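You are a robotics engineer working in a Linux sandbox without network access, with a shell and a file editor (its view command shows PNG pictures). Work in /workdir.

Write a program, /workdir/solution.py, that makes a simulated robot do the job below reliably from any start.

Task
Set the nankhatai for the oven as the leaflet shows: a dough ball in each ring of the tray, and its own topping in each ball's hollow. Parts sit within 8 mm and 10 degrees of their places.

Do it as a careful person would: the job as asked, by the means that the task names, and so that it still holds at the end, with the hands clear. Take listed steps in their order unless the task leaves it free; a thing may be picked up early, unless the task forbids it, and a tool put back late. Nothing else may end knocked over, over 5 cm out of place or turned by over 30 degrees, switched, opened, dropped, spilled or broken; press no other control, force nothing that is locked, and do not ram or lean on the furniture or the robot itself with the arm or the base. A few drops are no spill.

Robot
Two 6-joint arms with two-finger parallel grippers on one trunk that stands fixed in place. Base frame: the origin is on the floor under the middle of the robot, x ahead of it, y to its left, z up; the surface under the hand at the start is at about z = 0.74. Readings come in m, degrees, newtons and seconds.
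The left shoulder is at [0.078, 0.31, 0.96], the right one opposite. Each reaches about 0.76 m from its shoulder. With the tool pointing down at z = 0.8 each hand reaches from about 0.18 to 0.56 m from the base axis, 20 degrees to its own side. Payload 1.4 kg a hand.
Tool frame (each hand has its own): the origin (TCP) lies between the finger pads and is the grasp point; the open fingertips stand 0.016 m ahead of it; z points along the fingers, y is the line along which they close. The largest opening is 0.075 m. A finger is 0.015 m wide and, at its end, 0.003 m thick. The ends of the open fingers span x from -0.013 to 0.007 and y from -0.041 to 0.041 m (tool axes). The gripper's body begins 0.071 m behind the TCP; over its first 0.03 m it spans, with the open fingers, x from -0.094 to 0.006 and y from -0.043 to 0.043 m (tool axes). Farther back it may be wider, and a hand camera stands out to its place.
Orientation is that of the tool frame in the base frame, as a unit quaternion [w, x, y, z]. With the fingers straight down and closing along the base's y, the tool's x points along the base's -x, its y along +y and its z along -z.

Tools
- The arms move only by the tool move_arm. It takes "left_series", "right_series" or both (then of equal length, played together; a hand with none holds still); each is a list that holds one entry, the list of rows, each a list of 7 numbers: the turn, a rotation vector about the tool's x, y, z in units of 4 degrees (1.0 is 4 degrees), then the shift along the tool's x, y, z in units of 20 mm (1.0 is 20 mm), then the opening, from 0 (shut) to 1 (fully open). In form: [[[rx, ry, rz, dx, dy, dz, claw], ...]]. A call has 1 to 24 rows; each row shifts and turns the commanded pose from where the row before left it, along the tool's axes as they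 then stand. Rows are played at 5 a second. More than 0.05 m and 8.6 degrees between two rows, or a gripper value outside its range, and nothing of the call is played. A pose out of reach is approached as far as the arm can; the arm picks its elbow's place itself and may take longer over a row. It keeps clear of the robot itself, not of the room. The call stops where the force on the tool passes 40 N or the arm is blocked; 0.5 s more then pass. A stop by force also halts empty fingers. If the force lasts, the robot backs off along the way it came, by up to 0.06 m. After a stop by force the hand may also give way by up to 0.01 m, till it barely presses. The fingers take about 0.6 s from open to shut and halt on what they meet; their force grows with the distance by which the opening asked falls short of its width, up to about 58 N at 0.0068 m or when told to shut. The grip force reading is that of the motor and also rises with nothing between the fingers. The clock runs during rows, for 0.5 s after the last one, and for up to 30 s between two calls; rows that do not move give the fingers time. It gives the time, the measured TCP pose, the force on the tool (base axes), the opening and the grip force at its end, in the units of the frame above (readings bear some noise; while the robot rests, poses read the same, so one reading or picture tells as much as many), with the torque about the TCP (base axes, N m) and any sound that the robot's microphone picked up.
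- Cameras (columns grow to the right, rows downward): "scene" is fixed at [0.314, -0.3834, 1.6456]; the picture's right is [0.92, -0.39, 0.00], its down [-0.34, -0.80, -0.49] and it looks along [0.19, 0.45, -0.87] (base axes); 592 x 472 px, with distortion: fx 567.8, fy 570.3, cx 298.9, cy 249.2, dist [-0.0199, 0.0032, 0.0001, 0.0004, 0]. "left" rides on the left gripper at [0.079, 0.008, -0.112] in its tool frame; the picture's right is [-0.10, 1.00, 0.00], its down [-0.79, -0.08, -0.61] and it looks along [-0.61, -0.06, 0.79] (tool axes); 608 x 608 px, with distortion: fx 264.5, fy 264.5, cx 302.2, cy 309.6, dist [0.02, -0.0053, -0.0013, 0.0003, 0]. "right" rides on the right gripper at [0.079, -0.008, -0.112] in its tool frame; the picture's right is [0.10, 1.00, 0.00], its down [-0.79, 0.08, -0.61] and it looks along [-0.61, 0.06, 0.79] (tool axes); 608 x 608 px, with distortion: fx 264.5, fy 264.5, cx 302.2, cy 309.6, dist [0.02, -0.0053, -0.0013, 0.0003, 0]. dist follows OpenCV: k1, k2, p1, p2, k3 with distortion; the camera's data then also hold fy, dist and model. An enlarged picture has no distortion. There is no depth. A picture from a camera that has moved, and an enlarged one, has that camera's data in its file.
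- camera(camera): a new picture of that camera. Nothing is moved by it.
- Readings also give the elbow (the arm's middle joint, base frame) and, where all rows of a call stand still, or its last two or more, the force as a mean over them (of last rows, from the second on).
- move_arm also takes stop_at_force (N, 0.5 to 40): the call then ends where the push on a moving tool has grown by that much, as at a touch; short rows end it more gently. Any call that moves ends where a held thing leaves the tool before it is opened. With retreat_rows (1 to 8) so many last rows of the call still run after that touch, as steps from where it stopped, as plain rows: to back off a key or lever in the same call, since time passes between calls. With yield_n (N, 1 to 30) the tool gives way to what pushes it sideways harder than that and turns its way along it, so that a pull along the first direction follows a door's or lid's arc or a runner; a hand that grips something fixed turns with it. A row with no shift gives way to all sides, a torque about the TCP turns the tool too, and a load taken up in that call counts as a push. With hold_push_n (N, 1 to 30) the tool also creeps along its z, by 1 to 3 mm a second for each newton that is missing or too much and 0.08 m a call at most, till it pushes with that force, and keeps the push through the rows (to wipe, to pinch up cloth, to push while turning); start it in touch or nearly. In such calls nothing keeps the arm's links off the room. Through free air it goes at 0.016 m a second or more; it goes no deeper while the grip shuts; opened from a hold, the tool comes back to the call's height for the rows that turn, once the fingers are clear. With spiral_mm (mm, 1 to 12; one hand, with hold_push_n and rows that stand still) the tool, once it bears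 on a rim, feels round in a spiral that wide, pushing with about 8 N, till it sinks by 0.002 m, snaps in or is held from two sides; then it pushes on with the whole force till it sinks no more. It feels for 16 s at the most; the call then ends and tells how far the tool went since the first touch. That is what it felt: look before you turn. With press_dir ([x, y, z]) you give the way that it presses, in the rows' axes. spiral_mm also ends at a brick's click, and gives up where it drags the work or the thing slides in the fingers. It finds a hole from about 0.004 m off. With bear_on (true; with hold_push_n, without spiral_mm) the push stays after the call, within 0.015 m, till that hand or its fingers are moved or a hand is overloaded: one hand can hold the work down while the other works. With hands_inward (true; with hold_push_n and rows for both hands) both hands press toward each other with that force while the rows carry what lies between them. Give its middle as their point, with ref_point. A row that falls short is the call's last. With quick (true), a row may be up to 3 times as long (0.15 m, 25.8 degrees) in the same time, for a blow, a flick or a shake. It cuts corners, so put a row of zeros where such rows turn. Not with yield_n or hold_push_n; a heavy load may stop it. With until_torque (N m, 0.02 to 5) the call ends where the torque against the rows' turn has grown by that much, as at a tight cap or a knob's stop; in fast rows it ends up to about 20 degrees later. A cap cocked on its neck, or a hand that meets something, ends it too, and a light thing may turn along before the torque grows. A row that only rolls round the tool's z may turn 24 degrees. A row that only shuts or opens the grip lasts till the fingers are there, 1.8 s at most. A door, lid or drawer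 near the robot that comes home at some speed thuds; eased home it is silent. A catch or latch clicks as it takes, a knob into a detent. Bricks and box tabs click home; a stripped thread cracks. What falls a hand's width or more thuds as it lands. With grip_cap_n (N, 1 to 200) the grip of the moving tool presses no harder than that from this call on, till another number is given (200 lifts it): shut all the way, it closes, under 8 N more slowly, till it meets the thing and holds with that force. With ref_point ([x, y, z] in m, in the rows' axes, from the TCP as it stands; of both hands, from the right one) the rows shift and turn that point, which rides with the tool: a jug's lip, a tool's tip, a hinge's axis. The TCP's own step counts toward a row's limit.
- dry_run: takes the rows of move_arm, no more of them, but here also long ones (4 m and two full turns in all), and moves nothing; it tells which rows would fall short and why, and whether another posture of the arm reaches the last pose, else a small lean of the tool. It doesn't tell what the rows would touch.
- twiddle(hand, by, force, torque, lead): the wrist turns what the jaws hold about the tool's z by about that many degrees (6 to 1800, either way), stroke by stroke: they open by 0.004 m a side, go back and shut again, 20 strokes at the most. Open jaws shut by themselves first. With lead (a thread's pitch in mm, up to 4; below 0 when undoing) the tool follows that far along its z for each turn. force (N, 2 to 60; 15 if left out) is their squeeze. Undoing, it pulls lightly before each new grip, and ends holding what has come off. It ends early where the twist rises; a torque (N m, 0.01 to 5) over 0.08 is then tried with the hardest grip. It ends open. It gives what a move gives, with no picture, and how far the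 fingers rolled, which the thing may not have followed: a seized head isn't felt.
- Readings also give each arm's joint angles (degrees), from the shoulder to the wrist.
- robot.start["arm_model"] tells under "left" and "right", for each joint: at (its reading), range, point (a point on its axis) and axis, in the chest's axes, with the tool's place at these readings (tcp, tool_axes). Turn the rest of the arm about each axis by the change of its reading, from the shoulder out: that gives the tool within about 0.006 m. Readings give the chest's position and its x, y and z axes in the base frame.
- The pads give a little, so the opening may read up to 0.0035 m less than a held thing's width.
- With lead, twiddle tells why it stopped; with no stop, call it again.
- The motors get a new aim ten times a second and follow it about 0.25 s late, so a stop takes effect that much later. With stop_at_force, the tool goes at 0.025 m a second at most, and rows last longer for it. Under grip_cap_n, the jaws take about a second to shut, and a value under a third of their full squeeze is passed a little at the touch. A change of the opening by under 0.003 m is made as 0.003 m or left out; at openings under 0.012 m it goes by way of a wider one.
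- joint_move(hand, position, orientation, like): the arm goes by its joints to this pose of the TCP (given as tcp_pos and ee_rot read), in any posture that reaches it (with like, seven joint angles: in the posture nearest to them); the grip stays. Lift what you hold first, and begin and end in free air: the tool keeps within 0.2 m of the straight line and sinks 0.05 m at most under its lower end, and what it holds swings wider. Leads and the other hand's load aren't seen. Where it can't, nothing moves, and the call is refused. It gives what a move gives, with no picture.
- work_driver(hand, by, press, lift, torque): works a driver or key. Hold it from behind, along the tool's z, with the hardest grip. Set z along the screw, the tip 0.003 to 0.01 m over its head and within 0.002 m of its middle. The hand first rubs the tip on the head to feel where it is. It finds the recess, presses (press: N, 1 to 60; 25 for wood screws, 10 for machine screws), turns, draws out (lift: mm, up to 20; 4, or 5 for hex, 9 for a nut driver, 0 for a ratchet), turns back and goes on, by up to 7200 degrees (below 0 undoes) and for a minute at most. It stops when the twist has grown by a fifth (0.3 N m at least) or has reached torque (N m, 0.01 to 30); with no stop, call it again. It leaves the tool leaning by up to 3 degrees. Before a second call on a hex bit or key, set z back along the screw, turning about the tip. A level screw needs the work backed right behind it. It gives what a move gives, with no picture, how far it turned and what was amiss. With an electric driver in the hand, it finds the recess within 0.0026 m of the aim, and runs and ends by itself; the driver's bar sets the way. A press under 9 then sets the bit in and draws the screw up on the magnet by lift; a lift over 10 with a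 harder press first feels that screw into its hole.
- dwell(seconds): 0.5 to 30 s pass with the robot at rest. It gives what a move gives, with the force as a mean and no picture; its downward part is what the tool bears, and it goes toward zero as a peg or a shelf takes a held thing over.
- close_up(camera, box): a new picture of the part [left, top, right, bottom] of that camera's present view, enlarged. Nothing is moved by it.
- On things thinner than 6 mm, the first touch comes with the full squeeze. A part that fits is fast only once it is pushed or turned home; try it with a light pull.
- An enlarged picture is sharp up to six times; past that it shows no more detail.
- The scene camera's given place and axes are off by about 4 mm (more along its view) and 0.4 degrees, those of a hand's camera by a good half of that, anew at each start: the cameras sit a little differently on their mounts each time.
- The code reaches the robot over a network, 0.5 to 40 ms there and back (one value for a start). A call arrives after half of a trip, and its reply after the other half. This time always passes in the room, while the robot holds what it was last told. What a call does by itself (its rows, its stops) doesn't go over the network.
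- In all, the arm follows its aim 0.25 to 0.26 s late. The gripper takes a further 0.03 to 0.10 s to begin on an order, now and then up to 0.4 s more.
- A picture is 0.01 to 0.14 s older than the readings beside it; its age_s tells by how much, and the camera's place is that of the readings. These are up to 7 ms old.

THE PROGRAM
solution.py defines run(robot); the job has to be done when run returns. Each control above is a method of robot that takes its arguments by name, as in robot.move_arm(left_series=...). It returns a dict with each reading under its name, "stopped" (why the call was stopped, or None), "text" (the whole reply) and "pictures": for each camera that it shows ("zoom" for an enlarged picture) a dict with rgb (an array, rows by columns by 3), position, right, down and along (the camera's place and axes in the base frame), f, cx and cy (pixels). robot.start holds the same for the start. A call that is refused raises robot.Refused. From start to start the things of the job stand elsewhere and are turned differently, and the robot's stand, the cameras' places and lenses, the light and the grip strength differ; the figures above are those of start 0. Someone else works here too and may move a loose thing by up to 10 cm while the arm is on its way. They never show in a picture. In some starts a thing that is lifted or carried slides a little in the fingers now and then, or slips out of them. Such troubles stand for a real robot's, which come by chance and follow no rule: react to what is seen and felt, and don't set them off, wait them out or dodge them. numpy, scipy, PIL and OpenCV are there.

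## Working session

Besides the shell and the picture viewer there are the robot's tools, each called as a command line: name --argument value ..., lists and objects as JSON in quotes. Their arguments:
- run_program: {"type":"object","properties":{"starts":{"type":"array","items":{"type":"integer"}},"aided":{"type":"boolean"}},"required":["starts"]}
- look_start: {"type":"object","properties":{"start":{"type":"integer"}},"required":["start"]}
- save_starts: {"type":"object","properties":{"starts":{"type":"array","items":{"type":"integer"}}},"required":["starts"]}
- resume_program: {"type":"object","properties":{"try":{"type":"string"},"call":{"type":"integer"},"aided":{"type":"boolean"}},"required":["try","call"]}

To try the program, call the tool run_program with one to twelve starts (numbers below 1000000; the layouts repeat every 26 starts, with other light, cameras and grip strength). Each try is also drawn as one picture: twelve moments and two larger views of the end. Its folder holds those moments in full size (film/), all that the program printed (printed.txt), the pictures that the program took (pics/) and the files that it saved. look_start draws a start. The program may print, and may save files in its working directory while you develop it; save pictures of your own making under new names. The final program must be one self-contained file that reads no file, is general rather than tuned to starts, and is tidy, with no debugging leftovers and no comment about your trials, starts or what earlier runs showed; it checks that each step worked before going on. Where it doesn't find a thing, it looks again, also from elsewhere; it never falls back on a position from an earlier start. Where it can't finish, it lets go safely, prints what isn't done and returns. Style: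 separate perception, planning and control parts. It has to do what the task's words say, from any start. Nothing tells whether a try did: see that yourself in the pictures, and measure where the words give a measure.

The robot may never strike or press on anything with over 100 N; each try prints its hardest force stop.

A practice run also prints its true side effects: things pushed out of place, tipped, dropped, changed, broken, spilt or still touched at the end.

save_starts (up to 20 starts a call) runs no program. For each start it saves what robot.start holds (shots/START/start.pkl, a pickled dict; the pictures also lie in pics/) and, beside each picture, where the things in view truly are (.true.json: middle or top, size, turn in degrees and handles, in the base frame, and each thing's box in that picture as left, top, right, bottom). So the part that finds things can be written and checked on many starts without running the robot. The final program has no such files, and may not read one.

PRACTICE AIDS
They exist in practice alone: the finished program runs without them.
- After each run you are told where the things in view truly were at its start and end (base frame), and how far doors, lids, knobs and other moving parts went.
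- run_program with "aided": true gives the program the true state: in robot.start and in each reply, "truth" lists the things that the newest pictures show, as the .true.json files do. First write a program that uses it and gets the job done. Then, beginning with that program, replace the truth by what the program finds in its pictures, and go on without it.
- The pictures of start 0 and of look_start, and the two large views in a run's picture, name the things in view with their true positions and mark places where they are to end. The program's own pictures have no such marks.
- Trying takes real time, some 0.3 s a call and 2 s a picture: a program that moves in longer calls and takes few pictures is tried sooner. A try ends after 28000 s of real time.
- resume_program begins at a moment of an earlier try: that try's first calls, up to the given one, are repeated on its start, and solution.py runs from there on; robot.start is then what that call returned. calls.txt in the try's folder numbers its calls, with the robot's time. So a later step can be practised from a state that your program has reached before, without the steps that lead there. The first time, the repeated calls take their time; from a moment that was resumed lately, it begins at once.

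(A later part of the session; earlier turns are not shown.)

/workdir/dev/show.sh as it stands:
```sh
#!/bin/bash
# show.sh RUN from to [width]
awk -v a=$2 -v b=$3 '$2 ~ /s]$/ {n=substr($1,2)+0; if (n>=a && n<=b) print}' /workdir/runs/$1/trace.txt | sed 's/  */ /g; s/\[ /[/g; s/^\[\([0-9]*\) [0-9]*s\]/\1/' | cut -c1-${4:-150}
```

run_program --starts '[106,108,110,111,114,115,116,119,120,122,124,126]' --aided true

```text
start 106: the program ran to its end; ended at 1351 s after 742 calls; force stops 0; side effects: none; picture: runs/031_start106/film.png
truly, at the start (base frame, m): lined oven tray middle [0.549, 0.034, 0.746], turned -84.0 degrees; cardamom dough ball middle [0.533, 0.343, 0.756], turned -92.0 degrees; whole almond middle [0.576, -0.149, 0.749], turned -132.0 degrees; cardamom dough ball middle [0.636, 0.237, 0.756], turned -33.0 degrees; whole almond middle [0.459, -0.345, 0.752], turned -107.0 degrees; cardamom dough ball middle [0.463, 0.42, 0.756], turned -92.0 degrees; whole almond middle [0.609, -0.215, 0.752], turned -18.0 degrees; rose dough ball middle [0.464, 0.254, 0.756], turned 167.0 degrees; candied cherry middle [0.399, -0.248, 0.747], turned 70.0 degrees; rose dough ball middle [0.537, 0.417, 0.756], turned -92.0 degrees; candied cherry middle [0.571, -0.203, 0.755], turned -46.0 degrees; rose dough ball middle [0.625, 0.327, 0.756], turned 38.0 degrees; candied cherry middle [0.392, -0.19, 0.749], turned -101.0 degrees; cocoa dough ball middle [0.611, 0.414, 0.756], turned -92.0 degrees; pistachio kernel middle [0.489, -0.167, 0.753], turned -23.0 degrees; cocoa dough ball middle [0.438, 0.354, 0.756], turned 89.0 degrees
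truly, at the end (base frame, m): lined oven tray middle [0.549, 0.034, 0.746], turned -84.0 degrees; cardamom dough ball middle [0.617, 0.043, 0.752], turned -177.0 degrees; whole almond middle [0.606, 0.125, 0.762], turned -90.0 degrees; cardamom dough ball middle [0.626, -0.042, 0.752], turned -26.0 degrees; whole almond middle [0.627, -0.042, 0.762], turned -84.0 degrees; cardamom dough ball middle [0.608, 0.126, 0.752], turned -101.0 degrees; whole almond middle [0.618, 0.043, 0.762], turned -83.0 degrees; rose dough ball middle [0.539, 0.119, 0.752], turned 142.0 degrees; candied cherry middle [0.541, 0.119, 0.764], turned 23.0 degrees; rose dough ball middle [0.549, 0.033, 0.752], turned 161.0 degrees; candied cherry middle [0.562, -0.05, 0.764], turned 18.0 degrees; rose dough ball middle [0.56, -0.052, 0.752], turned -7.0 degrees; candied cherry middle [0.548, 0.034, 0.764], turned -60.0 degrees; cocoa dough ball middle [0.493, -0.059, 0.752], turned -132.0 degrees; pistachio kernel middle [0.492, -0.059, 0.762], turned -84.0 degrees; cocoa dough ball middle [0.472, 0.112, 0.752], turned -52.0 degrees
all parts are in place

start 108: the program ran to its end; ended at 2106 s after 1123 calls; force stops 0; side effects: none; picture: runs/031_start108/film.png
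truly, at the start (base frame, m): lined oven tray middle [0.527, 0.248, 0.746], turned -89.0 degrees; cardamom dough ball middle [0.538, 0.541, 0.756], turned -96.0 degrees; whole almond middle [0.424, -0.135, 0.746], turned -80.0 degrees; cardamom dough ball middle [0.604, 0.459, 0.756], turned -96.0 degrees; whole almond middle [0.438, 0.033, 0.752], turned -38.0 degrees; cardamom dough ball middle [0.427, 0.623, 0.755], turned -118.0 degrees; whole almond middle [0.574, -0.047, 0.752], turned 149.0 degrees; rose dough ball middle [0.447, 0.46, 0.756], turned -27.0 degrees; candied cherry middle [0.492, -0.144, 0.755], turned 13.0 degrees; rose dough ball middle [0.546, 0.614, 0.756], turned -96.0 degrees; candied cherry middle [0.51, 0.064, 0.748], turned -158.0 degrees; rose dough ball middle [0.612, 0.533, 0.756], turned -96.0 degrees; candied cherry middle [0.583, -0.108, 0.755], turned 95.0 degrees; cocoa dough ball middle [0.619, 0.607, 0.756], turned -96.0 degrees; pistachio kernel middle [0.526, -0.131, 0.753], turned -65.0 degrees; cocoa dough ball middle [0.435, 0.562, 0.756], turned 176.0 degrees
truly, at the end (base frame, m): lined oven tray middle [0.527, 0.248, 0.746], turned -89.0 degrees; cardamom dough ball middle [0.593, 0.251, 0.752], turned -124.0 degrees; whole almond middle [0.592, 0.336, 0.762], turned -83.0 degrees; cardamom dough ball middle [0.596, 0.165, 0.752], turned -124.0 degrees; whole almond middle [0.593, 0.251, 0.762], turned -89.0 degrees; cardamom dough ball middle [0.595, 0.335, 0.752], turned 24.0 degrees; whole almond middle [0.596, 0.164, 0.762], turned -90.0 degrees; rose dough ball middle [0.525, 0.334, 0.752], turned -14.0 degrees; candied cherry middle [0.527, 0.248, 0.764], turned 29.0 degrees; rose dough ball middle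 [0.527, 0.248, 0.752], turned -124.0 degrees; candied cherry middle [0.524, 0.334, 0.764], turned 44.0 degrees; rose dough ball middle [0.529, 0.162, 0.752], turned -140.0 degrees; candied cherry middle [0.53, 0.162, 0.764], turned 141.0 degrees; cocoa dough ball middle [0.46, 0.161, 0.752], turned -100.0 degrees; pistachio kernel middle [0.458, 0.247, 0.762], turned -89.0 degrees; cocoa dough ball middle [0.456, 0.331, 0.752], turned 134.0 degrees
all parts are in place

start 110: the program ran to its end; ended at 1619 s after 869 calls; force stops 0; side effects: none; picture: runs/031_start110/film.png
truly, at the start (base frame, m): lined oven tray middle [0.54, 0.125, 0.746], turned -90.0 degrees; cardamom dough ball middle [0.54, 0.384, 0.756], turned -131.0 degrees; whole almond middle [0.518, -0.049, 0.752], turned 20.0 degrees; cardamom dough ball middle [0.609, 0.346, 0.756], turned -90.0 degrees; whole almond middle [0.575, -0.1, 0.752], turned 93.0 degrees; cardamom dough ball middle [0.461, 0.494, 0.756], turned -90.0 degrees; whole almond middle [0.595, -0.211, 0.752], turned -1.0 degrees; rose dough ball middle [0.52, 0.525, 0.756], turned -7.0 degrees; candied cherry middle [0.431, -0.051, 0.755], turned -140.0 degrees; rose dough ball middle [0.534, 0.455, 0.756], turned -127.0 degrees; candied cherry middle [0.494, -0.157, 0.755], turned 55.0 degrees; rose dough ball middle [0.609, 0.42, 0.756], turned -90.0 degrees; candied cherry middle [0.421, -0.204, 0.755], turned 30.0 degrees; cocoa dough ball middle [0.622, 0.482, 0.756], turned -7.0 degrees; pistachio kernel middle [0.563, -0.21, 0.753], turned -87.0 degrees; cocoa dough ball middle [0.43, 0.334, 0.756], turned -32.0 degrees
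truly, at the end (base frame, m): lined oven tray middle [0.54, 0.125, 0.746], turned -90.0 degrees; cardamom dough ball middle [0.609, 0.123, 0.752], turned 137.0 degrees; whole almond middle [0.608, 0.12, 0.762], turned -96.0 degrees; cardamom dough ball middle [0.606, 0.039, 0.752], turned 179.0 degrees; whole almond middle [0.607, 0.212, 0.762], turned -90.0 degrees; cardamom dough ball middle [0.608, 0.21, 0.752], turned 16.0 degrees; whole almond middle [0.608, 0.039, 0.762], turned -89.0 degrees; rose dough ball middle [0.538, 0.21, 0.752], turned 97.0 degrees; candied cherry middle [0.538, 0.21, 0.764], turned -110.0 degrees; rose dough ball middle [0.539, 0.126, 0.752], turned -172.0 degrees; candied cherry middle [0.539, 0.126, 0.764], turned 85.0 degrees; rose dough ball middle [0.54, 0.039, 0.752], turned -119.0 degrees; candied cherry middle [0.54, 0.04, 0.764], turned 135.0 degrees; cocoa dough ball middle [0.471, 0.041, 0.752], turned -54.0 degrees; pistachio kernel middle [0.469, 0.126, 0.762], turned -90.0 degrees; cocoa dough ball middle [0.471, 0.21, 0.752], turned -49.0 degrees
all parts are in place

start 111: the program ran to its end; ended at 1801 s after 966 calls; force stops 0; side effects: none; picture: runs/031_start111/film.png
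truly, at the start (base frame, m): lined oven tray middle [0.55, 0.078, 0.746], turned -178.0 degrees; cardamom dough ball middle [0.481, 0.433, 0.756], turned 158.0 degrees; whole almond middle [0.569, -0.255, 0.752], turned 116.0 degrees; cardamom dough ball middle [0.586, 0.288, 0.756], turned -54.0 degrees; whole almond middle [0.619, -0.249, 0.752], turned -131.0 degrees; cardamom dough ball middle [0.653, 0.284, 0.756], turned -95.0 degrees; whole almond middle [0.593, -0.116, 0.752], turned 56.0 degrees; rose dough ball middle [0.427, 0.308, 0.755], turned 176.0 degrees; candied cherry middle [0.5, -0.151, 0.755], turned 118.0 degrees; rose dough ball middle [0.553, 0.443, 0.756], turned -93.0 degrees; rose dough ball middle [0.596, 0.356, 0.756], turned -114.0 degrees; candied cherry middle [0.652, -0.19, 0.747], turned -63.0 degrees; cocoa dough ball middle [0.627, 0.439, 0.756], turned -93.0 degrees; pistachio kernel middle [0.405, -0.294, 0.746], turned 61.0 degrees; cocoa dough ball middle [0.506, 0.332, 0.756], turned -5.0 degrees; pistachio kernel middle [0.471, -0.1, 0.745], turned 152.0 degrees
truly, at the end (base frame, m): lined oven tray middle [0.55, 0.078, 0.746], turned -178.0 degrees; cardamom dough ball middle [0.468, 0.009, 0.752], turned 101.0 degrees; whole almond middle [0.467, 0.008, 0.762], turned -178.0 degrees; cardamom dough ball middle [0.552, 0.01, 0.752], turned -82.0 degrees; whole almond middle [0.636, 0.012, 0.762], turned -180.0 degrees; cardamom dough ball middle [0.637, 0.012, 0.752], turned -80.0 degrees; whole almond middle [0.552, 0.008, 0.762], turned -173.0 degrees; rose dough ball middle [0.466, 0.075, 0.752], turned -104.0 degrees; candied cherry middle [0.55, 0.078, 0.764], turned 120.0 degrees; rose dough ball middle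 [0.55, 0.078, 0.752], turned -123.0 degrees; candied cherry middle [0.636, 0.082, 0.764], turned -12.0 degrees; rose dough ball middle [0.636, 0.081, 0.752], turned -108.0 degrees; candied cherry middle [0.467, 0.075, 0.764], turned -135.0 degrees; cocoa dough ball middle [0.549, 0.147, 0.752], turned -133.0 degrees; pistachio kernel middle [0.55, 0.147, 0.762], turned -178.0 degrees; cocoa dough ball middle [0.463, 0.145, 0.752], turned 164.0 degrees
all parts are in place

start 114: the program ran to its end; ended at 1789 s after 927 calls; force stops 0; side effects: none; picture: runs/031_start114/film.png
truly, at the start (base frame, m): lined oven tray middle [0.531, 0.072, 0.746], turned -90.0 degrees; cardamom dough ball middle [0.524, 0.389, 0.756], turned -15.0 degrees; whole almond middle [0.617, -0.206, 0.752], turned -37.0 degrees; cardamom dough ball middle [0.599, 0.268, 0.756], turned -146.0 degrees; whole almond middle [0.542, -0.204, 0.752], turned -39.0 degrees; cardamom dough ball middle [0.422, 0.469, 0.756], turned 167.0 degrees; whole almond middle [0.446, -0.301, 0.746], turned 2.0 degrees; rose dough ball middle [0.428, 0.267, 0.756], turned 5.0 degrees; candied cherry middle [0.467, -0.175, 0.755], turned -69.0 degrees; rose dough ball middle [0.521, 0.463, 0.756], turned -135.0 degrees; candied cherry middle [0.394, -0.227, 0.747], turned 90.0 degrees; rose dough ball middle [0.598, 0.39, 0.756], turned -90.0 degrees; candied cherry middle [0.641, -0.157, 0.747], turned 62.0 degrees; cocoa dough ball middle [0.648, 0.473, 0.756], turned 138.0 degrees; pistachio kernel middle [0.607, -0.28, 0.753], turned -82.0 degrees; cocoa dough ball middle [0.461, 0.37, 0.756], turned -90.0 degrees
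truly, at the end (base frame, m): lined oven tray middle [0.531, 0.072, 0.746], turned -90.0 degrees; cardamom dough ball middle [0.6, 0.07, 0.752], turned -137.0 degrees; whole almond middle [0.6, 0.07, 0.762], turned -91.0 degrees; cardamom dough ball middle [0.595, -0.013, 0.752], turned 139.0 degrees; whole almond middle [0.596, -0.014, 0.762], turned -90.0 degrees; cardamom dough ball middle [0.6, 0.157, 0.752], turned 152.0 degrees; whole almond middle [0.6, 0.156, 0.762], turned -90.0 degrees; rose dough ball middle [0.532, 0.157, 0.752], turned -25.0 degrees; candied cherry middle [0.53, 0.074, 0.764], turned -9.0 degrees; rose dough ball middle [0.53, 0.072, 0.752], turned -45.0 degrees; candied cherry middle [0.532, 0.154, 0.764], turned -159.0 degrees; rose dough ball middle [0.53, -0.013, 0.752], turned -107.0 degrees; candied cherry middle [0.531, -0.013, 0.764], turned -46.0 degrees; cocoa dough ball middle [0.462, -0.012, 0.752], turned 61.0 degrees; pistachio kernel middle [0.463, 0.075, 0.762], turned -89.0 degrees; cocoa dough ball middle [0.465, 0.157, 0.752], turned -122.0 degrees
all parts are in place

start 115: the program ran to its end; ended at 1675 s after 878 calls; force stops 0; side effects: none; picture: runs/031_start115/film.png
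truly, at the start (base frame, m): lined oven tray middle [0.516, 0.183, 0.746], turned -91.0 degrees; cardamom dough ball middle [0.531, 0.46, 0.756], turned -90.0 degrees; whole almond middle [0.45, -0.024, 0.752], turned 110.0 degrees; cardamom dough ball middle [0.608, 0.422, 0.756], turned 18.0 degrees; whole almond middle [0.562, -0.148, 0.752], turned -84.0 degrees; cardamom dough ball middle [0.437, 0.525, 0.756], turned -114.0 degrees; whole almond middle [0.517, -0.116, 0.752], turned 27.0 degrees; rose dough ball middle [0.457, 0.386, 0.756], turned -90.0 degrees; candied cherry middle [0.493, 0.006, 0.747], turned -127.0 degrees; rose dough ball middle [0.53, 0.534, 0.756], turned -90.0 degrees; candied cherry middle [0.574, 0.019, 0.747], turned 46.0 degrees; rose dough ball middle [0.623, 0.492, 0.756], turned -86.0 degrees; candied cherry middle [0.398, -0.098, 0.747], turned 16.0 degrees; cocoa dough ball middle [0.633, 0.556, 0.756], turned -97.0 degrees; pistachio kernel middle [0.606, -0.17, 0.753], turned 130.0 degrees; cocoa dough ball middle [0.457, 0.46, 0.756], turned -90.0 degrees
truly, at the end (base frame, m): lined oven tray middle [0.516, 0.183, 0.746], turned -91.0 degrees; cardamom dough ball middle [0.583, 0.184, 0.752], turned -119.0 degrees; whole almond middle [0.586, 0.267, 0.762], turned -90.0 degrees; cardamom dough ball middle [0.582, 0.098, 0.752], turned -12.0 degrees; whole almond middle [0.579, 0.099, 0.762], turned -90.0 degrees; cardamom dough ball middle [0.584, 0.267, 0.752], turned -143.0 degrees; whole almond middle [0.587, 0.183, 0.762], turned -86.0 degrees; rose dough ball middle [0.516, 0.269, 0.752], turned 104.0 degrees; candied cherry middle [0.517, 0.27, 0.764], turned -38.0 degrees; rose dough ball middle [0.517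, 0.183, 0.752], turned 1.0 degrees; candied cherry middle [0.515, 0.098, 0.764], turned -23.0 degrees; rose dough ball middle [0.515, 0.098, 0.752], turned -87.0 degrees; candied cherry middle [0.516, 0.18, 0.764], turned -42.0 degrees; cocoa dough ball middle [0.446, 0.098, 0.752], turned -112.0 degrees; pistachio kernel middle [0.446, 0.099, 0.762], turned -92.0 degrees; cocoa dough ball middle [0.447, 0.269, 0.752], turned -106.0 degrees
all parts are in place

start 116: the program ran to its end; ended at 1473 s after 797 calls; force stops 0; side effects: none; picture: runs/031_start116/film.png
truly, at the start (base frame, m): lined oven tray middle [0.554, 0.231, 0.746], turned -89.0 degrees; cardamom dough ball middle [0.524, 0.49, 0.756], turned 68.0 degrees; whole almond middle [0.433, 0.016, 0.752], turned -92.0 degrees; cardamom dough ball middle [0.594, 0.426, 0.756], turned -66.0 degrees; whole almond middle [0.433, -0.068, 0.752], turned 92.0 degrees; cardamom dough ball middle [0.445, 0.63, 0.756], turned -18.0 degrees; whole almond middle [0.589, -0.05, 0.752], turned -145.0 degrees; rose dough ball middle [0.454, 0.429, 0.756], turned 2.0 degrees; candied cherry middle [0.533, 0.071, 0.747], turned 45.0 degrees; rose dough ball middle [0.522, 0.615, 0.756], turned -23.0 degrees; candied cherry middle [0.529, -0.112, 0.755], turned 72.0 degrees; rose dough ball middle [0.619, 0.507, 0.756], turned 109.0 degrees; candied cherry middle [0.589, 0.01, 0.755], turned -53.0 degrees; cocoa dough ball middle [0.609, 0.594, 0.756], turned -90.0 degrees; pistachio kernel middle [0.455, 0.054, 0.745], turned 144.0 degrees; cocoa dough ball middle [0.423, 0.542, 0.756], turned 132.0 degrees
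truly, at the end (base frame, m): lined oven tray middle [0.554, 0.231, 0.746], turned -89.0 degrees; cardamom dough ball middle [0.623, 0.232, 0.752], turned 66.0 degrees; whole almond middle [0.623, 0.233, 0.762], turned -89.0 degrees; cardamom dough ball middle [0.624, 0.149, 0.752], turned -140.0 degrees; whole almond middle [0.621, 0.32, 0.762], turned -90.0 degrees; cardamom dough ball middle [0.62, 0.318, 0.752], turned -17.0 degrees; whole almond middle [0.625, 0.149, 0.762], turned -89.0 degrees; rose dough ball middle [0.551, 0.317, 0.752], turned 136.0 degrees; candied cherry middle [0.551, 0.318, 0.764], turned 165.0 degrees; rose dough ball middle [0.555, 0.232, 0.752], turned -50.0 degrees; candied cherry middle [0.556, 0.147, 0.764], turned 87.0 degrees; rose dough ball middle [0.556, 0.146, 0.752], turned 79.0 degrees; candied cherry middle [0.554, 0.232, 0.764], turned -37.0 degrees; cocoa dough ball middle [0.487, 0.145, 0.752], turned -134.0 degrees; pistachio kernel middle [0.487, 0.147, 0.762], turned -89.0 degrees; cocoa dough ball middle [0.486, 0.315, 0.752], turned -68.0 degrees
all parts are in place

start 119: the program ran to its end; ended at 6524 s after 2762 calls; force stops 0; side effects: none; picture: runs/031_start119/film.png
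truly, at the start (base frame, m): lined oven tray middle [0.533, 0.13, 0.746], turned -87.0 degrees; cardamom dough ball middle [0.552, 0.434, 0.756], turned 112.0 degrees; whole almond middle [0.51, -0.236, 0.752], turned 103.0 degrees; cardamom dough ball middle [0.618, 0.347, 0.756], turned -90.0 degrees; whole almond middle [0.598, -0.037, 0.744], turned -5.0 degrees; cardamom dough ball middle [0.463, 0.52, 0.756], turned -105.0 degrees; whole almond middle [0.425, -0.156, 0.752], turned 125.0 degrees; rose dough ball middle [0.422, 0.34, 0.754], turned -71.0 degrees; candied cherry middle [0.475, -0.116, 0.755], turned -41.0 degrees; rose dough ball middle [0.545, 0.495, 0.756], turned -90.0 degrees; candied cherry middle [0.518, -0.186, 0.755], turned 154.0 degrees; rose dough ball middle [0.618, 0.421, 0.756], turned -90.0 degrees; candied cherry middle [0.544, -0.272, 0.748], turned 139.0 degrees; cocoa dough ball middle [0.627, 0.517, 0.756], turned 99.0 degrees; pistachio kernel middle [0.513, -0.099, 0.753], turned -178.0 degrees; cocoa dough ball middle [0.473, 0.44, 0.756], turned 126.0 degrees
truly, at the end (base frame, m): lined oven tray middle [0.533, 0.13, 0.746], turned -87.0 degrees; cardamom dough ball middle [0.601, 0.134, 0.752], turned 86.0 degrees; whole almond middle [0.292, -0.147, 0.744], turned 150.0 degrees; cardamom dough ball middle [0.607, 0.049, 0.752], turned -129.0 degrees; whole almond middle [0.598, -0.037, 0.744], turned -5.0 degrees; cardamom dough ball middle [0.595, 0.219, 0.752], turned -102.0 degrees; whole almond middle [0.353, -0.118, 0.744], turned 164.0 degrees; rose dough ball middle [0.527, 0.214, 0.752], turned 159.0 degrees; candied cherry middle [0.475, -0.116, 0.755], turned -41.0 degrees; rose dough ball middle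 [0.534, 0.13, 0.752], turned -161.0 degrees; candied cherry middle [0.518, -0.186, 0.755], turned 154.0 degrees; rose dough ball middle [0.538, 0.045, 0.752], turned -147.0 degrees; candied cherry middle [0.544, -0.272, 0.748], turned 139.0 degrees; cocoa dough ball middle [0.469, 0.041, 0.752], turned 41.0 degrees; pistachio kernel middle [0.513, -0.099, 0.753], turned -178.0 degrees; cocoa dough ball middle [0.46, 0.212, 0.752], turned 68.0 degrees
dev cap

start 120: the program ran to its end; ended at 1638 s after 860 calls; force stops 0; side effects: none; picture: runs/031_start120/film.png
truly, at the start (base frame, m): lined oven tray middle [0.507, 0.25, 0.746], turned -96.0 degrees; cardamom dough ball middle [0.532, 0.542, 0.756], turned -90.0 degrees; whole almond middle [0.484, -0.069, 0.752], turned 84.0 degrees; cardamom dough ball middle [0.626, 0.47, 0.756], turned 88.0 degrees; whole almond middle [0.482, -0.134, 0.752], turned -135.0 degrees; cardamom dough ball middle [0.447, 0.627, 0.756], turned -101.0 degrees; whole almond middle [0.617, -0.04, 0.752], turned 25.0 degrees; rose dough ball middle [0.419, 0.462, 0.756], turned 123.0 degrees; candied cherry middle [0.45, -0.083, 0.755], turned -14.0 degrees; rose dough ball middle [0.533, 0.616, 0.756], turned -90.0 degrees; candied cherry middle [0.441, -0.045, 0.755], turned 124.0 degrees; rose dough ball middle [0.652, 0.545, 0.755], turned 167.0 degrees; candied cherry middle [0.555, -0.175, 0.747], turned -69.0 degrees; cocoa dough ball middle [0.607, 0.615, 0.756], turned -90.0 degrees; pistachio kernel middle [0.512, 0.036, 0.753], turned -14.0 degrees; cocoa dough ball middle [0.458, 0.542, 0.756], turned -90.0 degrees
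truly, at the end (base frame, m): lined oven tray middle [0.507, 0.25, 0.746], turned -96.0 degrees; cardamom dough ball middle [0.565, 0.159, 0.752], turned 100.0 degrees; whole almond middle [0.564, 0.157, 0.762], turned -96.0 degrees; cardamom dough ball middle [0.583, 0.327, 0.752], turned 93.0 degrees; whole almond middle [0.574, 0.241, 0.762], turned -97.0 degrees; cardamom dough ball middle [0.575, 0.242, 0.752], turned -139.0 degrees; whole almond middle [0.583, 0.328, 0.762], turned -96.0 degrees; rose dough ball middle [0.506, 0.249, 0.752], turned -115.0 degrees; candied cherry middle [0.518, 0.336, 0.764], turned 39.0 degrees; rose dough ball middle [0.497, 0.163, 0.752], turned -161.0 degrees; candied cherry middle [0.508, 0.249, 0.764], turned -48.0 degrees; rose dough ball middle [0.517, 0.334, 0.752], turned -56.0 degrees; candied cherry middle [0.499, 0.165, 0.764], turned 67.0 degrees; cocoa dough ball middle [0.448, 0.344, 0.752], turned -169.0 degrees; pistachio kernel middle [0.43, 0.176, 0.762], turned -94.0 degrees; cocoa dough ball middle [0.441, 0.254, 0.752], turned 80.0 degrees
all parts are in place

start 122: the program ran to its end; ended at 1471 s after 794 calls; force stops 0; side effects: none; picture: runs/031_start122/film.png
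truly, at the start (base frame, m): lined oven tray middle [0.548, 0.07, 0.746], turned -87.0 degrees; cardamom dough ball middle [0.55, 0.343, 0.756], turned 74.0 degrees; whole almond middle [0.433, -0.113, 0.752], turned -45.0 degrees; cardamom dough ball middle [0.609, 0.262, 0.756], turned -179.0 degrees; whole almond middle [0.509, -0.275, 0.752], turned -146.0 degrees; cardamom dough ball middle [0.43, 0.473, 0.756], turned 162.0 degrees; whole almond middle [0.543, -0.206, 0.752], turned -159.0 degrees; rose dough ball middle [0.439, 0.298, 0.756], turned 75.0 degrees; candied cherry middle [0.502, -0.186, 0.755], turned -130.0 degrees; rose dough ball middle [0.535, 0.444, 0.756], turned -90.0 degrees; candied cherry middle [0.433, -0.282, 0.755], turned -49.0 degrees; rose dough ball middle [0.609, 0.37, 0.756], turned -90.0 degrees; candied cherry middle [0.57, -0.294, 0.755], turned -4.0 degrees; cocoa dough ball middle [0.647, 0.473, 0.756], turned -150.0 degrees; pistachio kernel middle [0.585, -0.112, 0.753], turned -170.0 degrees; cocoa dough ball middle [0.422, 0.364, 0.756], turned -154.0 degrees
truly, at the end (base frame, m): lined oven tray middle [0.548, 0.07, 0.746], turned -87.0 degrees; cardamom dough ball middle [0.614, 0.075, 0.752], turned -17.0 degrees; whole almond middle [0.622, -0.009, 0.762], turned -86.0 degrees; cardamom dough ball middle [0.62, -0.01, 0.752], turned -162.0 degrees; whole almond middle [0.613, 0.16, 0.762], turned -86.0 degrees; cardamom dough ball middle [0.613, 0.159, 0.752], turned 135.0 degrees; whole almond middle [0.613, 0.076, 0.762], turned -87.0 degrees; rose dough ball middle [0.542, 0.155, 0.752], turned 49.0 degrees; candied cherry middle [0.553, -0.013, 0.764], turned -97.0 degrees; rose dough ball middle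 [0.549, 0.069, 0.752], turned -151.0 degrees; candied cherry middle [0.548, 0.069, 0.764], turned -46.0 degrees; rose dough ball middle [0.555, -0.014, 0.752], turned -113.0 degrees; candied cherry middle [0.545, 0.157, 0.764], turned 61.0 degrees; cocoa dough ball middle [0.48, 0.066, 0.752], turned 167.0 degrees; pistachio kernel middle [0.479, 0.066, 0.762], turned -88.0 degrees; cocoa dough ball middle [0.474, 0.151, 0.752], turned -30.0 degrees
all parts are in place

start 124: the program ran to its end; ended at 1324 s after 705 calls; force stops 0; side effects: none; picture: runs/031_start124/film.png
truly, at the start (base frame, m): lined oven tray middle [0.513, 0.173, 0.746], turned -89.0 degrees; cardamom dough ball middle [0.535, 0.47, 0.756], turned -90.0 degrees; whole almond middle [0.592, -0.099, 0.752], turned 147.0 degrees; cardamom dough ball middle [0.618, 0.387, 0.756], turned -72.0 degrees; whole almond middle [0.612, -0.134, 0.752], turned 160.0 degrees; cardamom dough ball middle [0.433, 0.557, 0.756], turned -28.0 degrees; whole almond middle [0.49, -0.099, 0.752], turned 7.0 degrees; rose dough ball middle [0.433, 0.408, 0.756], turned 80.0 degrees; candied cherry middle [0.447, -0.115, 0.755], turned 35.0 degrees; rose dough ball middle [0.527, 0.573, 0.756], turned 139.0 degrees; candied cherry middle [0.394, -0.185, 0.748], turned 150.0 degrees; rose dough ball middle [0.609, 0.47, 0.756], turned -90.0 degrees; candied cherry middle [0.527, -0.091, 0.755], turned -114.0 degrees; cocoa dough ball middle [0.609, 0.544, 0.756], turned -90.0 degrees; pistachio kernel middle [0.472, -0.171, 0.753], turned 121.0 degrees; cocoa dough ball middle [0.461, 0.47, 0.756], turned -90.0 degrees
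truly, at the end (base frame, m): lined oven tray middle [0.513, 0.173, 0.746], turned -89.0 degrees; cardamom dough ball middle [0.581, 0.175, 0.752], turned -128.0 degrees; whole almond middle [0.583, 0.173, 0.762], turned -92.0 degrees; cardamom dough ball middle [0.58, 0.089, 0.752], turned -85.0 degrees; whole almond middle [0.579, 0.259, 0.762], turned -90.0 degrees; cardamom dough ball middle [0.579, 0.258, 0.752], turned 80.0 degrees; whole almond middle [0.582, 0.089, 0.762], turned -92.0 degrees; rose dough ball middle [0.512, 0.258, 0.752], turned 38.0 degrees; candied cherry middle [0.514, 0.172, 0.764], turned 66.0 degrees; rose dough ball middle [0.514, 0.172, 0.752], turned 79.0 degrees; candied cherry middle [0.514, 0.086, 0.764], turned -10.0 degrees; rose dough ball middle [0.514, 0.087, 0.752], turned -107.0 degrees; candied cherry middle [0.512, 0.259, 0.764], turned -53.0 degrees; cocoa dough ball middle [0.445, 0.086, 0.752], turned -148.0 degrees; pistachio kernel middle [0.446, 0.088, 0.762], turned -90.0 degrees; cocoa dough ball middle [0.445, 0.26, 0.752], turned -109.0 degrees
all parts are in place

start 126: the program ran to its end; ended at 1465 s after 791 calls; force stops 0; side effects: none; picture: runs/031_start126/film.png
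truly, at the start (base frame, m): lined oven tray middle [0.544, 0.225, 0.746], turned -89.0 degrees; cardamom dough ball middle [0.524, 0.516, 0.756], turned -21.0 degrees; whole almond middle [0.617, 0.038, 0.746], turned 94.0 degrees; cardamom dough ball middle [0.609, 0.446, 0.756], turned -90.0 degrees; whole almond middle [0.493, -0.176, 0.746], turned 1.0 degrees; cardamom dough ball middle [0.435, 0.587, 0.756], turned -107.0 degrees; whole almond middle [0.612, -0.137, 0.752], turned -169.0 degrees; rose dough ball middle [0.438, 0.439, 0.756], turned 137.0 degrees; candied cherry middle [0.492, 0.052, 0.748], turned 173.0 degrees; rose dough ball middle [0.535, 0.594, 0.756], turned -90.0 degrees; candied cherry middle [0.569, -0.152, 0.755], turned -9.0 degrees; rose dough ball middle [0.591, 0.53, 0.756], turned -60.0 degrees; candied cherry middle [0.451, -0.02, 0.755], turned 124.0 degrees; cocoa dough ball middle [0.615, 0.618, 0.756], turned -84.0 degrees; pistachio kernel middle [0.459, -0.095, 0.753], turned 157.0 degrees; cocoa dough ball middle [0.461, 0.52, 0.756], turned -90.0 degrees
truly, at the end (base frame, m): lined oven tray middle [0.544, 0.225, 0.746], turned -89.0 degrees; cardamom dough ball middle [0.613, 0.227, 0.752], turned -33.0 degrees; whole almond middle [0.615, 0.226, 0.762], turned -88.0 degrees; cardamom dough ball middle [0.614, 0.141, 0.752], turned -147.0 degrees; whole almond middle [0.615, 0.14, 0.762], turned -89.0 degrees; cardamom dough ball middle [0.611, 0.312, 0.752], turned 177.0 degrees; whole almond middle [0.611, 0.312, 0.762], turned -88.0 degrees; rose dough ball middle [0.543, 0.309, 0.752], turned -132.0 degrees; candied cherry middle [0.543, 0.309, 0.764], turned 145.0 degrees; rose dough ball middle [0.544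, 0.225, 0.752], turned -147.0 degrees; candied cherry middle [0.546, 0.14, 0.764], turned 54.0 degrees; rose dough ball middle [0.545, 0.139, 0.752], turned -104.0 degrees; candied cherry middle [0.545, 0.225, 0.764], turned 155.0 degrees; cocoa dough ball middle [0.478, 0.138, 0.752], turned -121.0 degrees; pistachio kernel middle [0.476, 0.223, 0.762], turned -88.0 degrees; cocoa dough ball middle [0.474, 0.309, 0.752], turned 89.0 degrees
all parts are in place
```

```bash
cd /workdir; dev/show.sh 031_start119 0 60 250 | head; dev/show.sh 031_start119 60 90 400 | head -5;  dev/show.sh 031_start119 290 520 170
```

```text
3 tray [546.0 132.7 744.0] t0 yaw-87
24 calibrated left [22.0 3.3 1.4 1.9 1.8 0.2 0.6 1.7 0.7 0.5] cast [14.8 26.9]
50 calibrated right [79.3 22.5 85.5 48.4 36.3 61.7 44.8 5.2 1.1 0.9] cast [15.8 28.3]
52 tray [546.0 132.7 744.0] t0 yaw-87
78 survey False [[116.0, 191.0], [229.0, 226.0]] rose(559,498)0.93 rose(440,343)0.92 card(478,523)0.92 card(568,438)0.92 card(633,350)0.92 coco(542,357)0.92 coco(488,443)0.91 rose(634,424)0.91 coco(643,520)0.91 almo(434,-71)0.98 pist(515,-66)0.97 almo(609,-35)0.96 almo(518,-150)0.94 pist(525,-96)0.90 pist(477,13)0.89 pist(520,-13)0.89 almo(522,-242)0.88 cher(553,-185)0.86 cher(556,-273)0.83 cher(4
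84 inspect cardamom [478.3 523.1 756.5] t0 yaw1 29 | err [3.4 0.6 0.5] true t0 dyaw 0 
84 PLAN cardamom left w41.4 gap9.0 y-7 p26 r-0 r0.10 -> ring 0 [609.3 221.4 752.5] t0 yaw3 y-4 p26 r-0 drop 0.8 risk 0.17 2.2s
86 remeasure cardamom [-1.0 0.4 -1.3] ok | err [2.4 1.0 -0.8] true t0 dyaw 0
89 settle True calls 3 miss [0.8 0.4 0.4] rot [0.2 -0.3 -0.0] elbow 93 F [-3.1, -1.7, 1.7]
294 inspect cocoa [542.8 356.8 756.5] t0 yaw-2 21 | err [70.4 142.1 4.5] true t0 dyaw 0 
294 PLAN cocoa left w41.4 gap9.0 y-99 p2 r0 r0.07 -> ring 7 [478.1 129.0 752.5] t0 yaw-27 y-124 p2 r0 drop 0.8 risk 0.08 2.1s
296 remeasure cocoa [0.8 -0.2 -0.1] ok | err [71.2 141.9 4.4] true t0 dyaw 0
300 settle True calls 4 miss [-0.9 0.2 1.5] rot [0.4 -0.1 0.1] elbow 69 F [-3.4, 0.4, 1.7]
301 slip stop
301 opening 38.1 -> 38.3 calls 1 1.5s grip 1.1
302 hold [-0.0 0.2 -0.2] [-0.1 -0.6 0.2] ok w38.3/1.1N t1 | err [71.0 142.1 4.3] true t0 dyaw 0
305 anchor [0.0 0.0 0.0 0.0 0.0 0.0] [0.0 0.0 0.0] droop [-0.0 -0.0 0.1 0.0 0.1 -0.0]
306 observe: gone [] new ['pist(524,-95,753)0.97']
307 hold [0.1 -0.0 -0.0] [-0.0 0.0 0.0] ok w38.3/0.8N t10 | err [-36.7 -82.8 116.9] true t0 dyaw 0
310 hold [-0.1 -0.0 0.0] [0.0 0.0 0.0] ok w38.3/1.1N t0 | err [3.7 -86.3 13.2] true t0 dyaw 0
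311 settle True calls 1 miss [1.1 -0.3 1.0] rot [0.3 -0.3 -0.3] elbow 80 F [-2.9, 0.9, 0.2]
312 opening 48.4 -> 48.2 calls 1 1.0s grip 0.0
318 inspect cocoa [479.2 128.7 752.5] t0 yaw-27 21 | err [6.1 -85.8 0.5] true t0 dyaw 0 PLACE off [1.1 -0.2 0.0] turn 0.0 ring 7
323 inspect cocoa [642.1 520.6 756.5] t0 yaw1 35 | err [3.2 0.6 0.5] true t0 dyaw 0 
323 PLAN cocoa left w41.4 gap9.0 y24 p39 r0 r0.20 -> ring 8 [482.8 44.1 752.5] t0 yaw-57 y-34 p39 r0 drop 0.8 risk 0.29 1.4s
325 remeasure cocoa [-0.8 -0.7 -2.1] ok | err [2.4 -0.1 -1.6] true t0 dyaw 0
326 settle True calls 1 miss [0.2 -1.2 0.5] rot [-0.6 -0.1 -0.3] elbow 57 F [-3.6, -1.0, 1.3]
327 slip stop
327 opening 38.1 -> 38.3 calls 1 1.5s grip 0.6
328 hold [0.2 0.0 0.7] [0.7 -0.1 0.6] ok w38.3/0.6N t1 | err [2.1 0.0 -0.9] true t0 dyaw 0
332 anchor [-0.0 0.0 -0.1 0.1 0.1 -0.0] [-0.1 0.4 0.1] droop [0.0 0.1 -0.1 0.2 -0.0 -0.1]
333 observe: gone ['almo(518,-150,752)0.94', 'cher(553,-185,747)0.86'] new ['pist(519,-150,753)0.92', 'cher(487,-114,755)0.80']
334 hold [-0.1 -0.2 0.1] [-0.0 0.1 0.1] ok w38.3/0.6N t46 | err [-1.3 0.2 0.3] true t45 dyaw 0
337 hold [-0.0 -0.1 0.1] [0.0 0.0 0.0] ok w38.3/0.7N t1 | err [-0.7 -0.3 -0.2] true t1 dyaw 0
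338 settle True calls 1 miss [-0.6 0.2 -0.1] rot [-0.1 0.1 0.2] elbow 106 F [-3.1, 1.4, 1.9]
339 opening 48.4 -> 48.2 calls 1 1.0s grip 0.1
345 inspect cocoa [481.2 43.9 752.5] t0 yaw-52 33 | err [-1.1 0.4 0.5] true t0 dyaw 0 PLACE off [-1.6 -0.1 0.0] turn 0.0 ring 8
351 inspect almond [612.4 -36.7 744.2] t0 yaw-6 20 | err [0.8 -2.6 0.2] true t0 dyaw -1 
351 PLAN NONE almond
351 FREEING ('right', 'w22.8', 'y70 p43 r0', 'r0.90', '[450.0 -210.0 744.5] t0 yaw-6', 'risk 1.48')
355 no outline almond [612.4 -36.7 744.2]
355 remeasure almond CHANGED | err [0.8 -2.6 0.2] true t0 dyaw -1
356 TRANSFER FAILED
358 no outline almond [612.4 -36.7 744.2]
359 observe: gone ['pist(480,-73,753)0.81', 'pist(524,-95,753)0.97', 'pist(519,-150,753)0.92', 'cher(487,-114,755)0.80', 'almo(612,-37,744)0.96'] new ['almo(517,-149,752)
359 inspect almond [612.4 -36.7 744.2] GONE | err [0.8 -2.6 0.2] true t0 dyaw -1
362 observe: gone [] new ['pist(514,-66,753)0.95', 'pist(475,13,749)0.87', 'cher(481,-23,747)0.84']
364 inspect almond [517.3 -150.3 752.5] t0 yaw103 25 | err [78.4 3.1 0.5] true t0 dyaw -22 
364 PLAN almond right w13.8 gap6.0 y-77 p-2 r1 r0.18 -> ring None [300.0 -60.0 744.5] t0 yaw150 y-30 p-2 r1 drop 0.8 risk 1.01 1.7s
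367 remeasure almond [0.4 1.1 -0.2] ok | err [78.8 4.1 0.3] true t0 dyaw -22
369 settle True calls 2 miss [0.0 0.2 0.5] rot [0.4 0.0 -0.2] elbow 82 F [-7.1, -0.7, 1.9]
370 opening 12.4 -> 13.5 calls 1 0.9s grip 2.7
371 hold [0.1 0.2 -0.1] [0.8 -0.9 1.0] ok w13.5/2.7N t1 | err [79.4 4.5 0.2] true t0 dyaw -21
374 observe: gone [] new ['almo(433,-69,752)0.97']
375 hold [-0.0 0.0 0.0] [-0.0 -0.0 -0.0] ok w13.5/3.0N t17 | err [-6.6 86.1 -0.2] true t15 dyaw -0
378 hold [-0.0 0.0 -0.0] [0.0 -0.0 0.0] ok w13.5/2.8N t0 | err [-5.9 87.3 -0.6] true t2 dyaw -0
379 settle True calls 1 miss [-0.8 1.4 0.9] rot [0.6 0.1 -0.1] elbow 130 F [-1.4, -0.4, 1.4]
380 opening 20.8 -> 20.5 calls 1 0.9s grip 0.1
386 inspect almond [298.6 -58.9 744.5] t0 yaw150 14 | err [-7.0 86.1 0.5] true t0 dyaw -1 
386 PLAN almond left w23.4 gap9.0 y-120 p26 r0 r0.38 -> ring 0 [609.7 220.8 762.5] t0 yaw-87 y3 p26 r0 drop 3.0 risk 0.56 0.8s
390 no outline almond [298.6 -58.9 744.5]
390 remeasure almond CHANGED | err [-7.0 86.1 0.5] true t0 dyaw -1
391 TRANSFER FAILED
393 no outline almond [298.6 -58.9 744.5]
394 observe: gone ['cher(481,-23,747)0.84', 'almo(299,-59,744)0.91'] new ['almo(304,-143,744)0.96']
394 inspect almond [298.6 -58.9 744.5] GONE | err [-7.0 86.1 0.5] true t0 dyaw -1
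397 no outline almond [304.3 -143.4 744.0]
398 observe: gone ['almo(304,-143,744)0.96'] new ['almo(299,-59,744)0.98']
398 inspect almond [304.3 -143.4 744.0] GONE | err [-1.6 1.6 0.0] true t0 dyaw -150
403 inspect almond [298.7 -58.9 744.5] t0 yaw150 23 | err [-6.9 86.1 0.5] true t0 dyaw -1 
403 PLAN almond left w23.4 gap9.0 y-121 p26 r-1 r0.41 -> ring 0 [609.7 220.8 762.5] t1 yaw-87 y2 p26 r-0 drop 2.7 risk 0.58 1.2s
407 no outline almond [298.7 -58.9 744.5]
407 remeasure almond CHANGED | err [-6.9 86.1 0.5] true t0 dyaw -1
408 TRANSFER FAILED
415 inspect almond [298.6 -57.4 744.5] t0 yaw150 27 | err [-7.0 87.6 0.5] true t0 dyaw -1 
415 PLAN almond left w23.4 gap9.0 y-120 p24 r0 r0.37 -> ring 0 [609.7 220.8 762.5] t0 yaw-87 y3 p24 r0 drop 3.0 risk 0.57 1.3s
419 no outline almond [298.6 -57.4 744.5]
419 remeasure almond CHANGED | err [-7.0 87.6 0.5] true t0 dyaw -1
420 TRANSFER FAILED
446 observe: gone ['almo(522,-242,744)0.88', 'cher(556,-273,747)0.83', 'cher(530,-189,747)0.81', 'rose(550,47,753)0.91', 'coco(481,44,753)0.91', 'pist(521,-13,756)0.91', 
446 survey False [[109.0, 192.0], [230.0, 231.0]] card(610,221)0.92 card(613,137)0.92 card(620,52)0.92 rose(540,217)0.92 rose(546,132)0.93 coco(473,215)0.91 coco(479,129)
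449 observe: gone ['almo(304,-142,744)0.99'] new []
451 inspect almond [298.9 -59.1 744.5] t0 yaw149 17 | err [-6.7 85.9 0.5] true t0 dyaw -1 
451 PLAN almond left w23.4 gap9.0 y-121 p36 r-0 r0.39 -> ring 0 [609.7 220.8 762.5] t0 yaw-87 y3 p36 r-0 drop 2.9 risk 0.58 1.4s
451 FREEING None
455 no outline almond [298.9 -59.1 744.5]
455 remeasure almond CHANGED | err [-6.7 85.9 0.5] true t0 dyaw -1
456 TRANSFER FAILED
463 inspect almond [298.9 -57.1 744.5] t0 yaw150 26 | err [-6.7 87.9 0.5] true t0 dyaw -1 
463 PLAN almond left w23.4 gap9.0 y-120 p25 r0 r0.37 -> ring 0 [609.7 220.8 762.5] t0 yaw-87 y3 p25 r0 drop 3.0 risk 0.56 1.1s
463 FREEING None
467 no outline almond [298.9 -57.1 744.5]
467 remeasure almond CHANGED | err [-6.7 87.9 0.5] true t0 dyaw -1
468 TRANSFER FAILED
470 no outline almond [298.9 -57.1 744.5]
471 observe: gone ['almo(299,-57,744)0.98'] new ['almo(304,-144,744)0.96']
471 inspect almond [298.9 -57.1 744.5] GONE | err [-6.7 87.9 0.5] true t0 dyaw -1
475 no outline almond [304.1 -144.1 744.0]
476 observe: gone ['almo(436,-161,744)0.96', 'almo(304,-144,744)0.96'] new []
476 inspect almond [304.1 -144.1 744.0] GONE | err [-1.7 0.9 0.0] true t0 dyaw -150
479 observe: gone ['coco(482,46,753)0.78', 'pist(524,-95,753)0.94', 'pist(480,-72,753)0.86', 'cher(486,-112,755)0.81'] new ['cher(524,-98,755)0.86']
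481 inspect almond [431.7 -69.0 752.5] t0 yaw124 26 | err [-7.0 84.6 0.5] true t0 dyaw -1 
481 PLAN almond right w13.8 gap9.0 y-56 p9 r0 r0.20 -> ring None [360.0 -30.0 744.5] t0 yaw165 y-15 p9 r0 drop 0.8 risk 1.06 2.1s
484 remeasure almond [0.6 1.3 -0.7] ok | err [-6.4 86.0 -0.2] true t0 dyaw -1
487 settle True calls 3 miss [-0.3 -0.5 -0.4] rot [-0.6 -0.2 0.1] elbow 105 F [-3.0, -0.6, 0.9]
488 opening 12.4 -> 13.2 calls 1 1.0s grip 5.5
489 hold [0.1 -0.0 -0.0] [0.6 0.6 0.5] ok w13.2/5.5N t1 | err [-6.4 85.9 -0.2] true t0 dyaw -0
492 observe: gone [] new ['almo(299,-58,744)0.94']
493 hold [0.0 0.0 0.1] [-0.0 -0.1 -0.0] ok w13.2/5.1N t1 | err [-6.9 86.4 -0.1] true t0 dyaw -0
494 settle True calls 1 miss [0.3 0.7 0.9] rot [0.4 -0.2 0.2] elbow 119 F [-2.1, -2.0, 1.3]
495 opening 20.8 -> 21.1 calls 1 0.7s grip 0.1
501 inspect almond [360.3 -29.7 744.5] t0 yaw164 23 | err [-6.2 86.1 0.5] true t0 dyaw -0 
501 PLAN almond left w23.4 gap9.0 y-106 p28 r-0 r0.40 -> ring 0 [609.7 220.8 762.5] t0 yaw-87 y3 p28 r-0 drop 2.9 risk 0.58 1.6s
505 no outline almond [360.3 -29.7 744.5]
505 remeasure almond CHANGED | err [-6.2 86.1 0.5] true t0 dyaw -0
506 TRANSFER FAILED
508 no outline almond [360.3 -29.7 744.5]
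509 observe: gone ['almo(299,-58,744)0.94', 'almo(360,-30,744)0.98'] new ['almo(366,-116,744)0.99', 'pist(480,-74,753)0.97']
509 inspect almond [360.3 -29.7 744.5] GONE | err [-6.2 86.1 0.5] true t0 dyaw -0
513 no outline almond [366.0 -115.5 744.0]
514 observe: gone ['almo(366,-116,744)0.99'] new ['almo(300,-59,744)0.95']
514 inspect almond [366.0 -115.5 744.0] GONE | err [-0.8 0.3 0.0] true t0 dyaw -164
517 observe: gone [] new ['almo(361,-31,744)0.97']
519 inspect almond [299.8 -57.4 744.5] t0 yaw149 37 | err [-5.8 87.6 0.5] true t0 dyaw -1 
519 PLAN almond left w23.4 gap9.0 y-121 p32 r0 r0.42 -> ring 0 [609.7 220.8 762.5] t0 yaw-87 y3 p32 r0 drop 2.9 risk 0.59 1.5s
```

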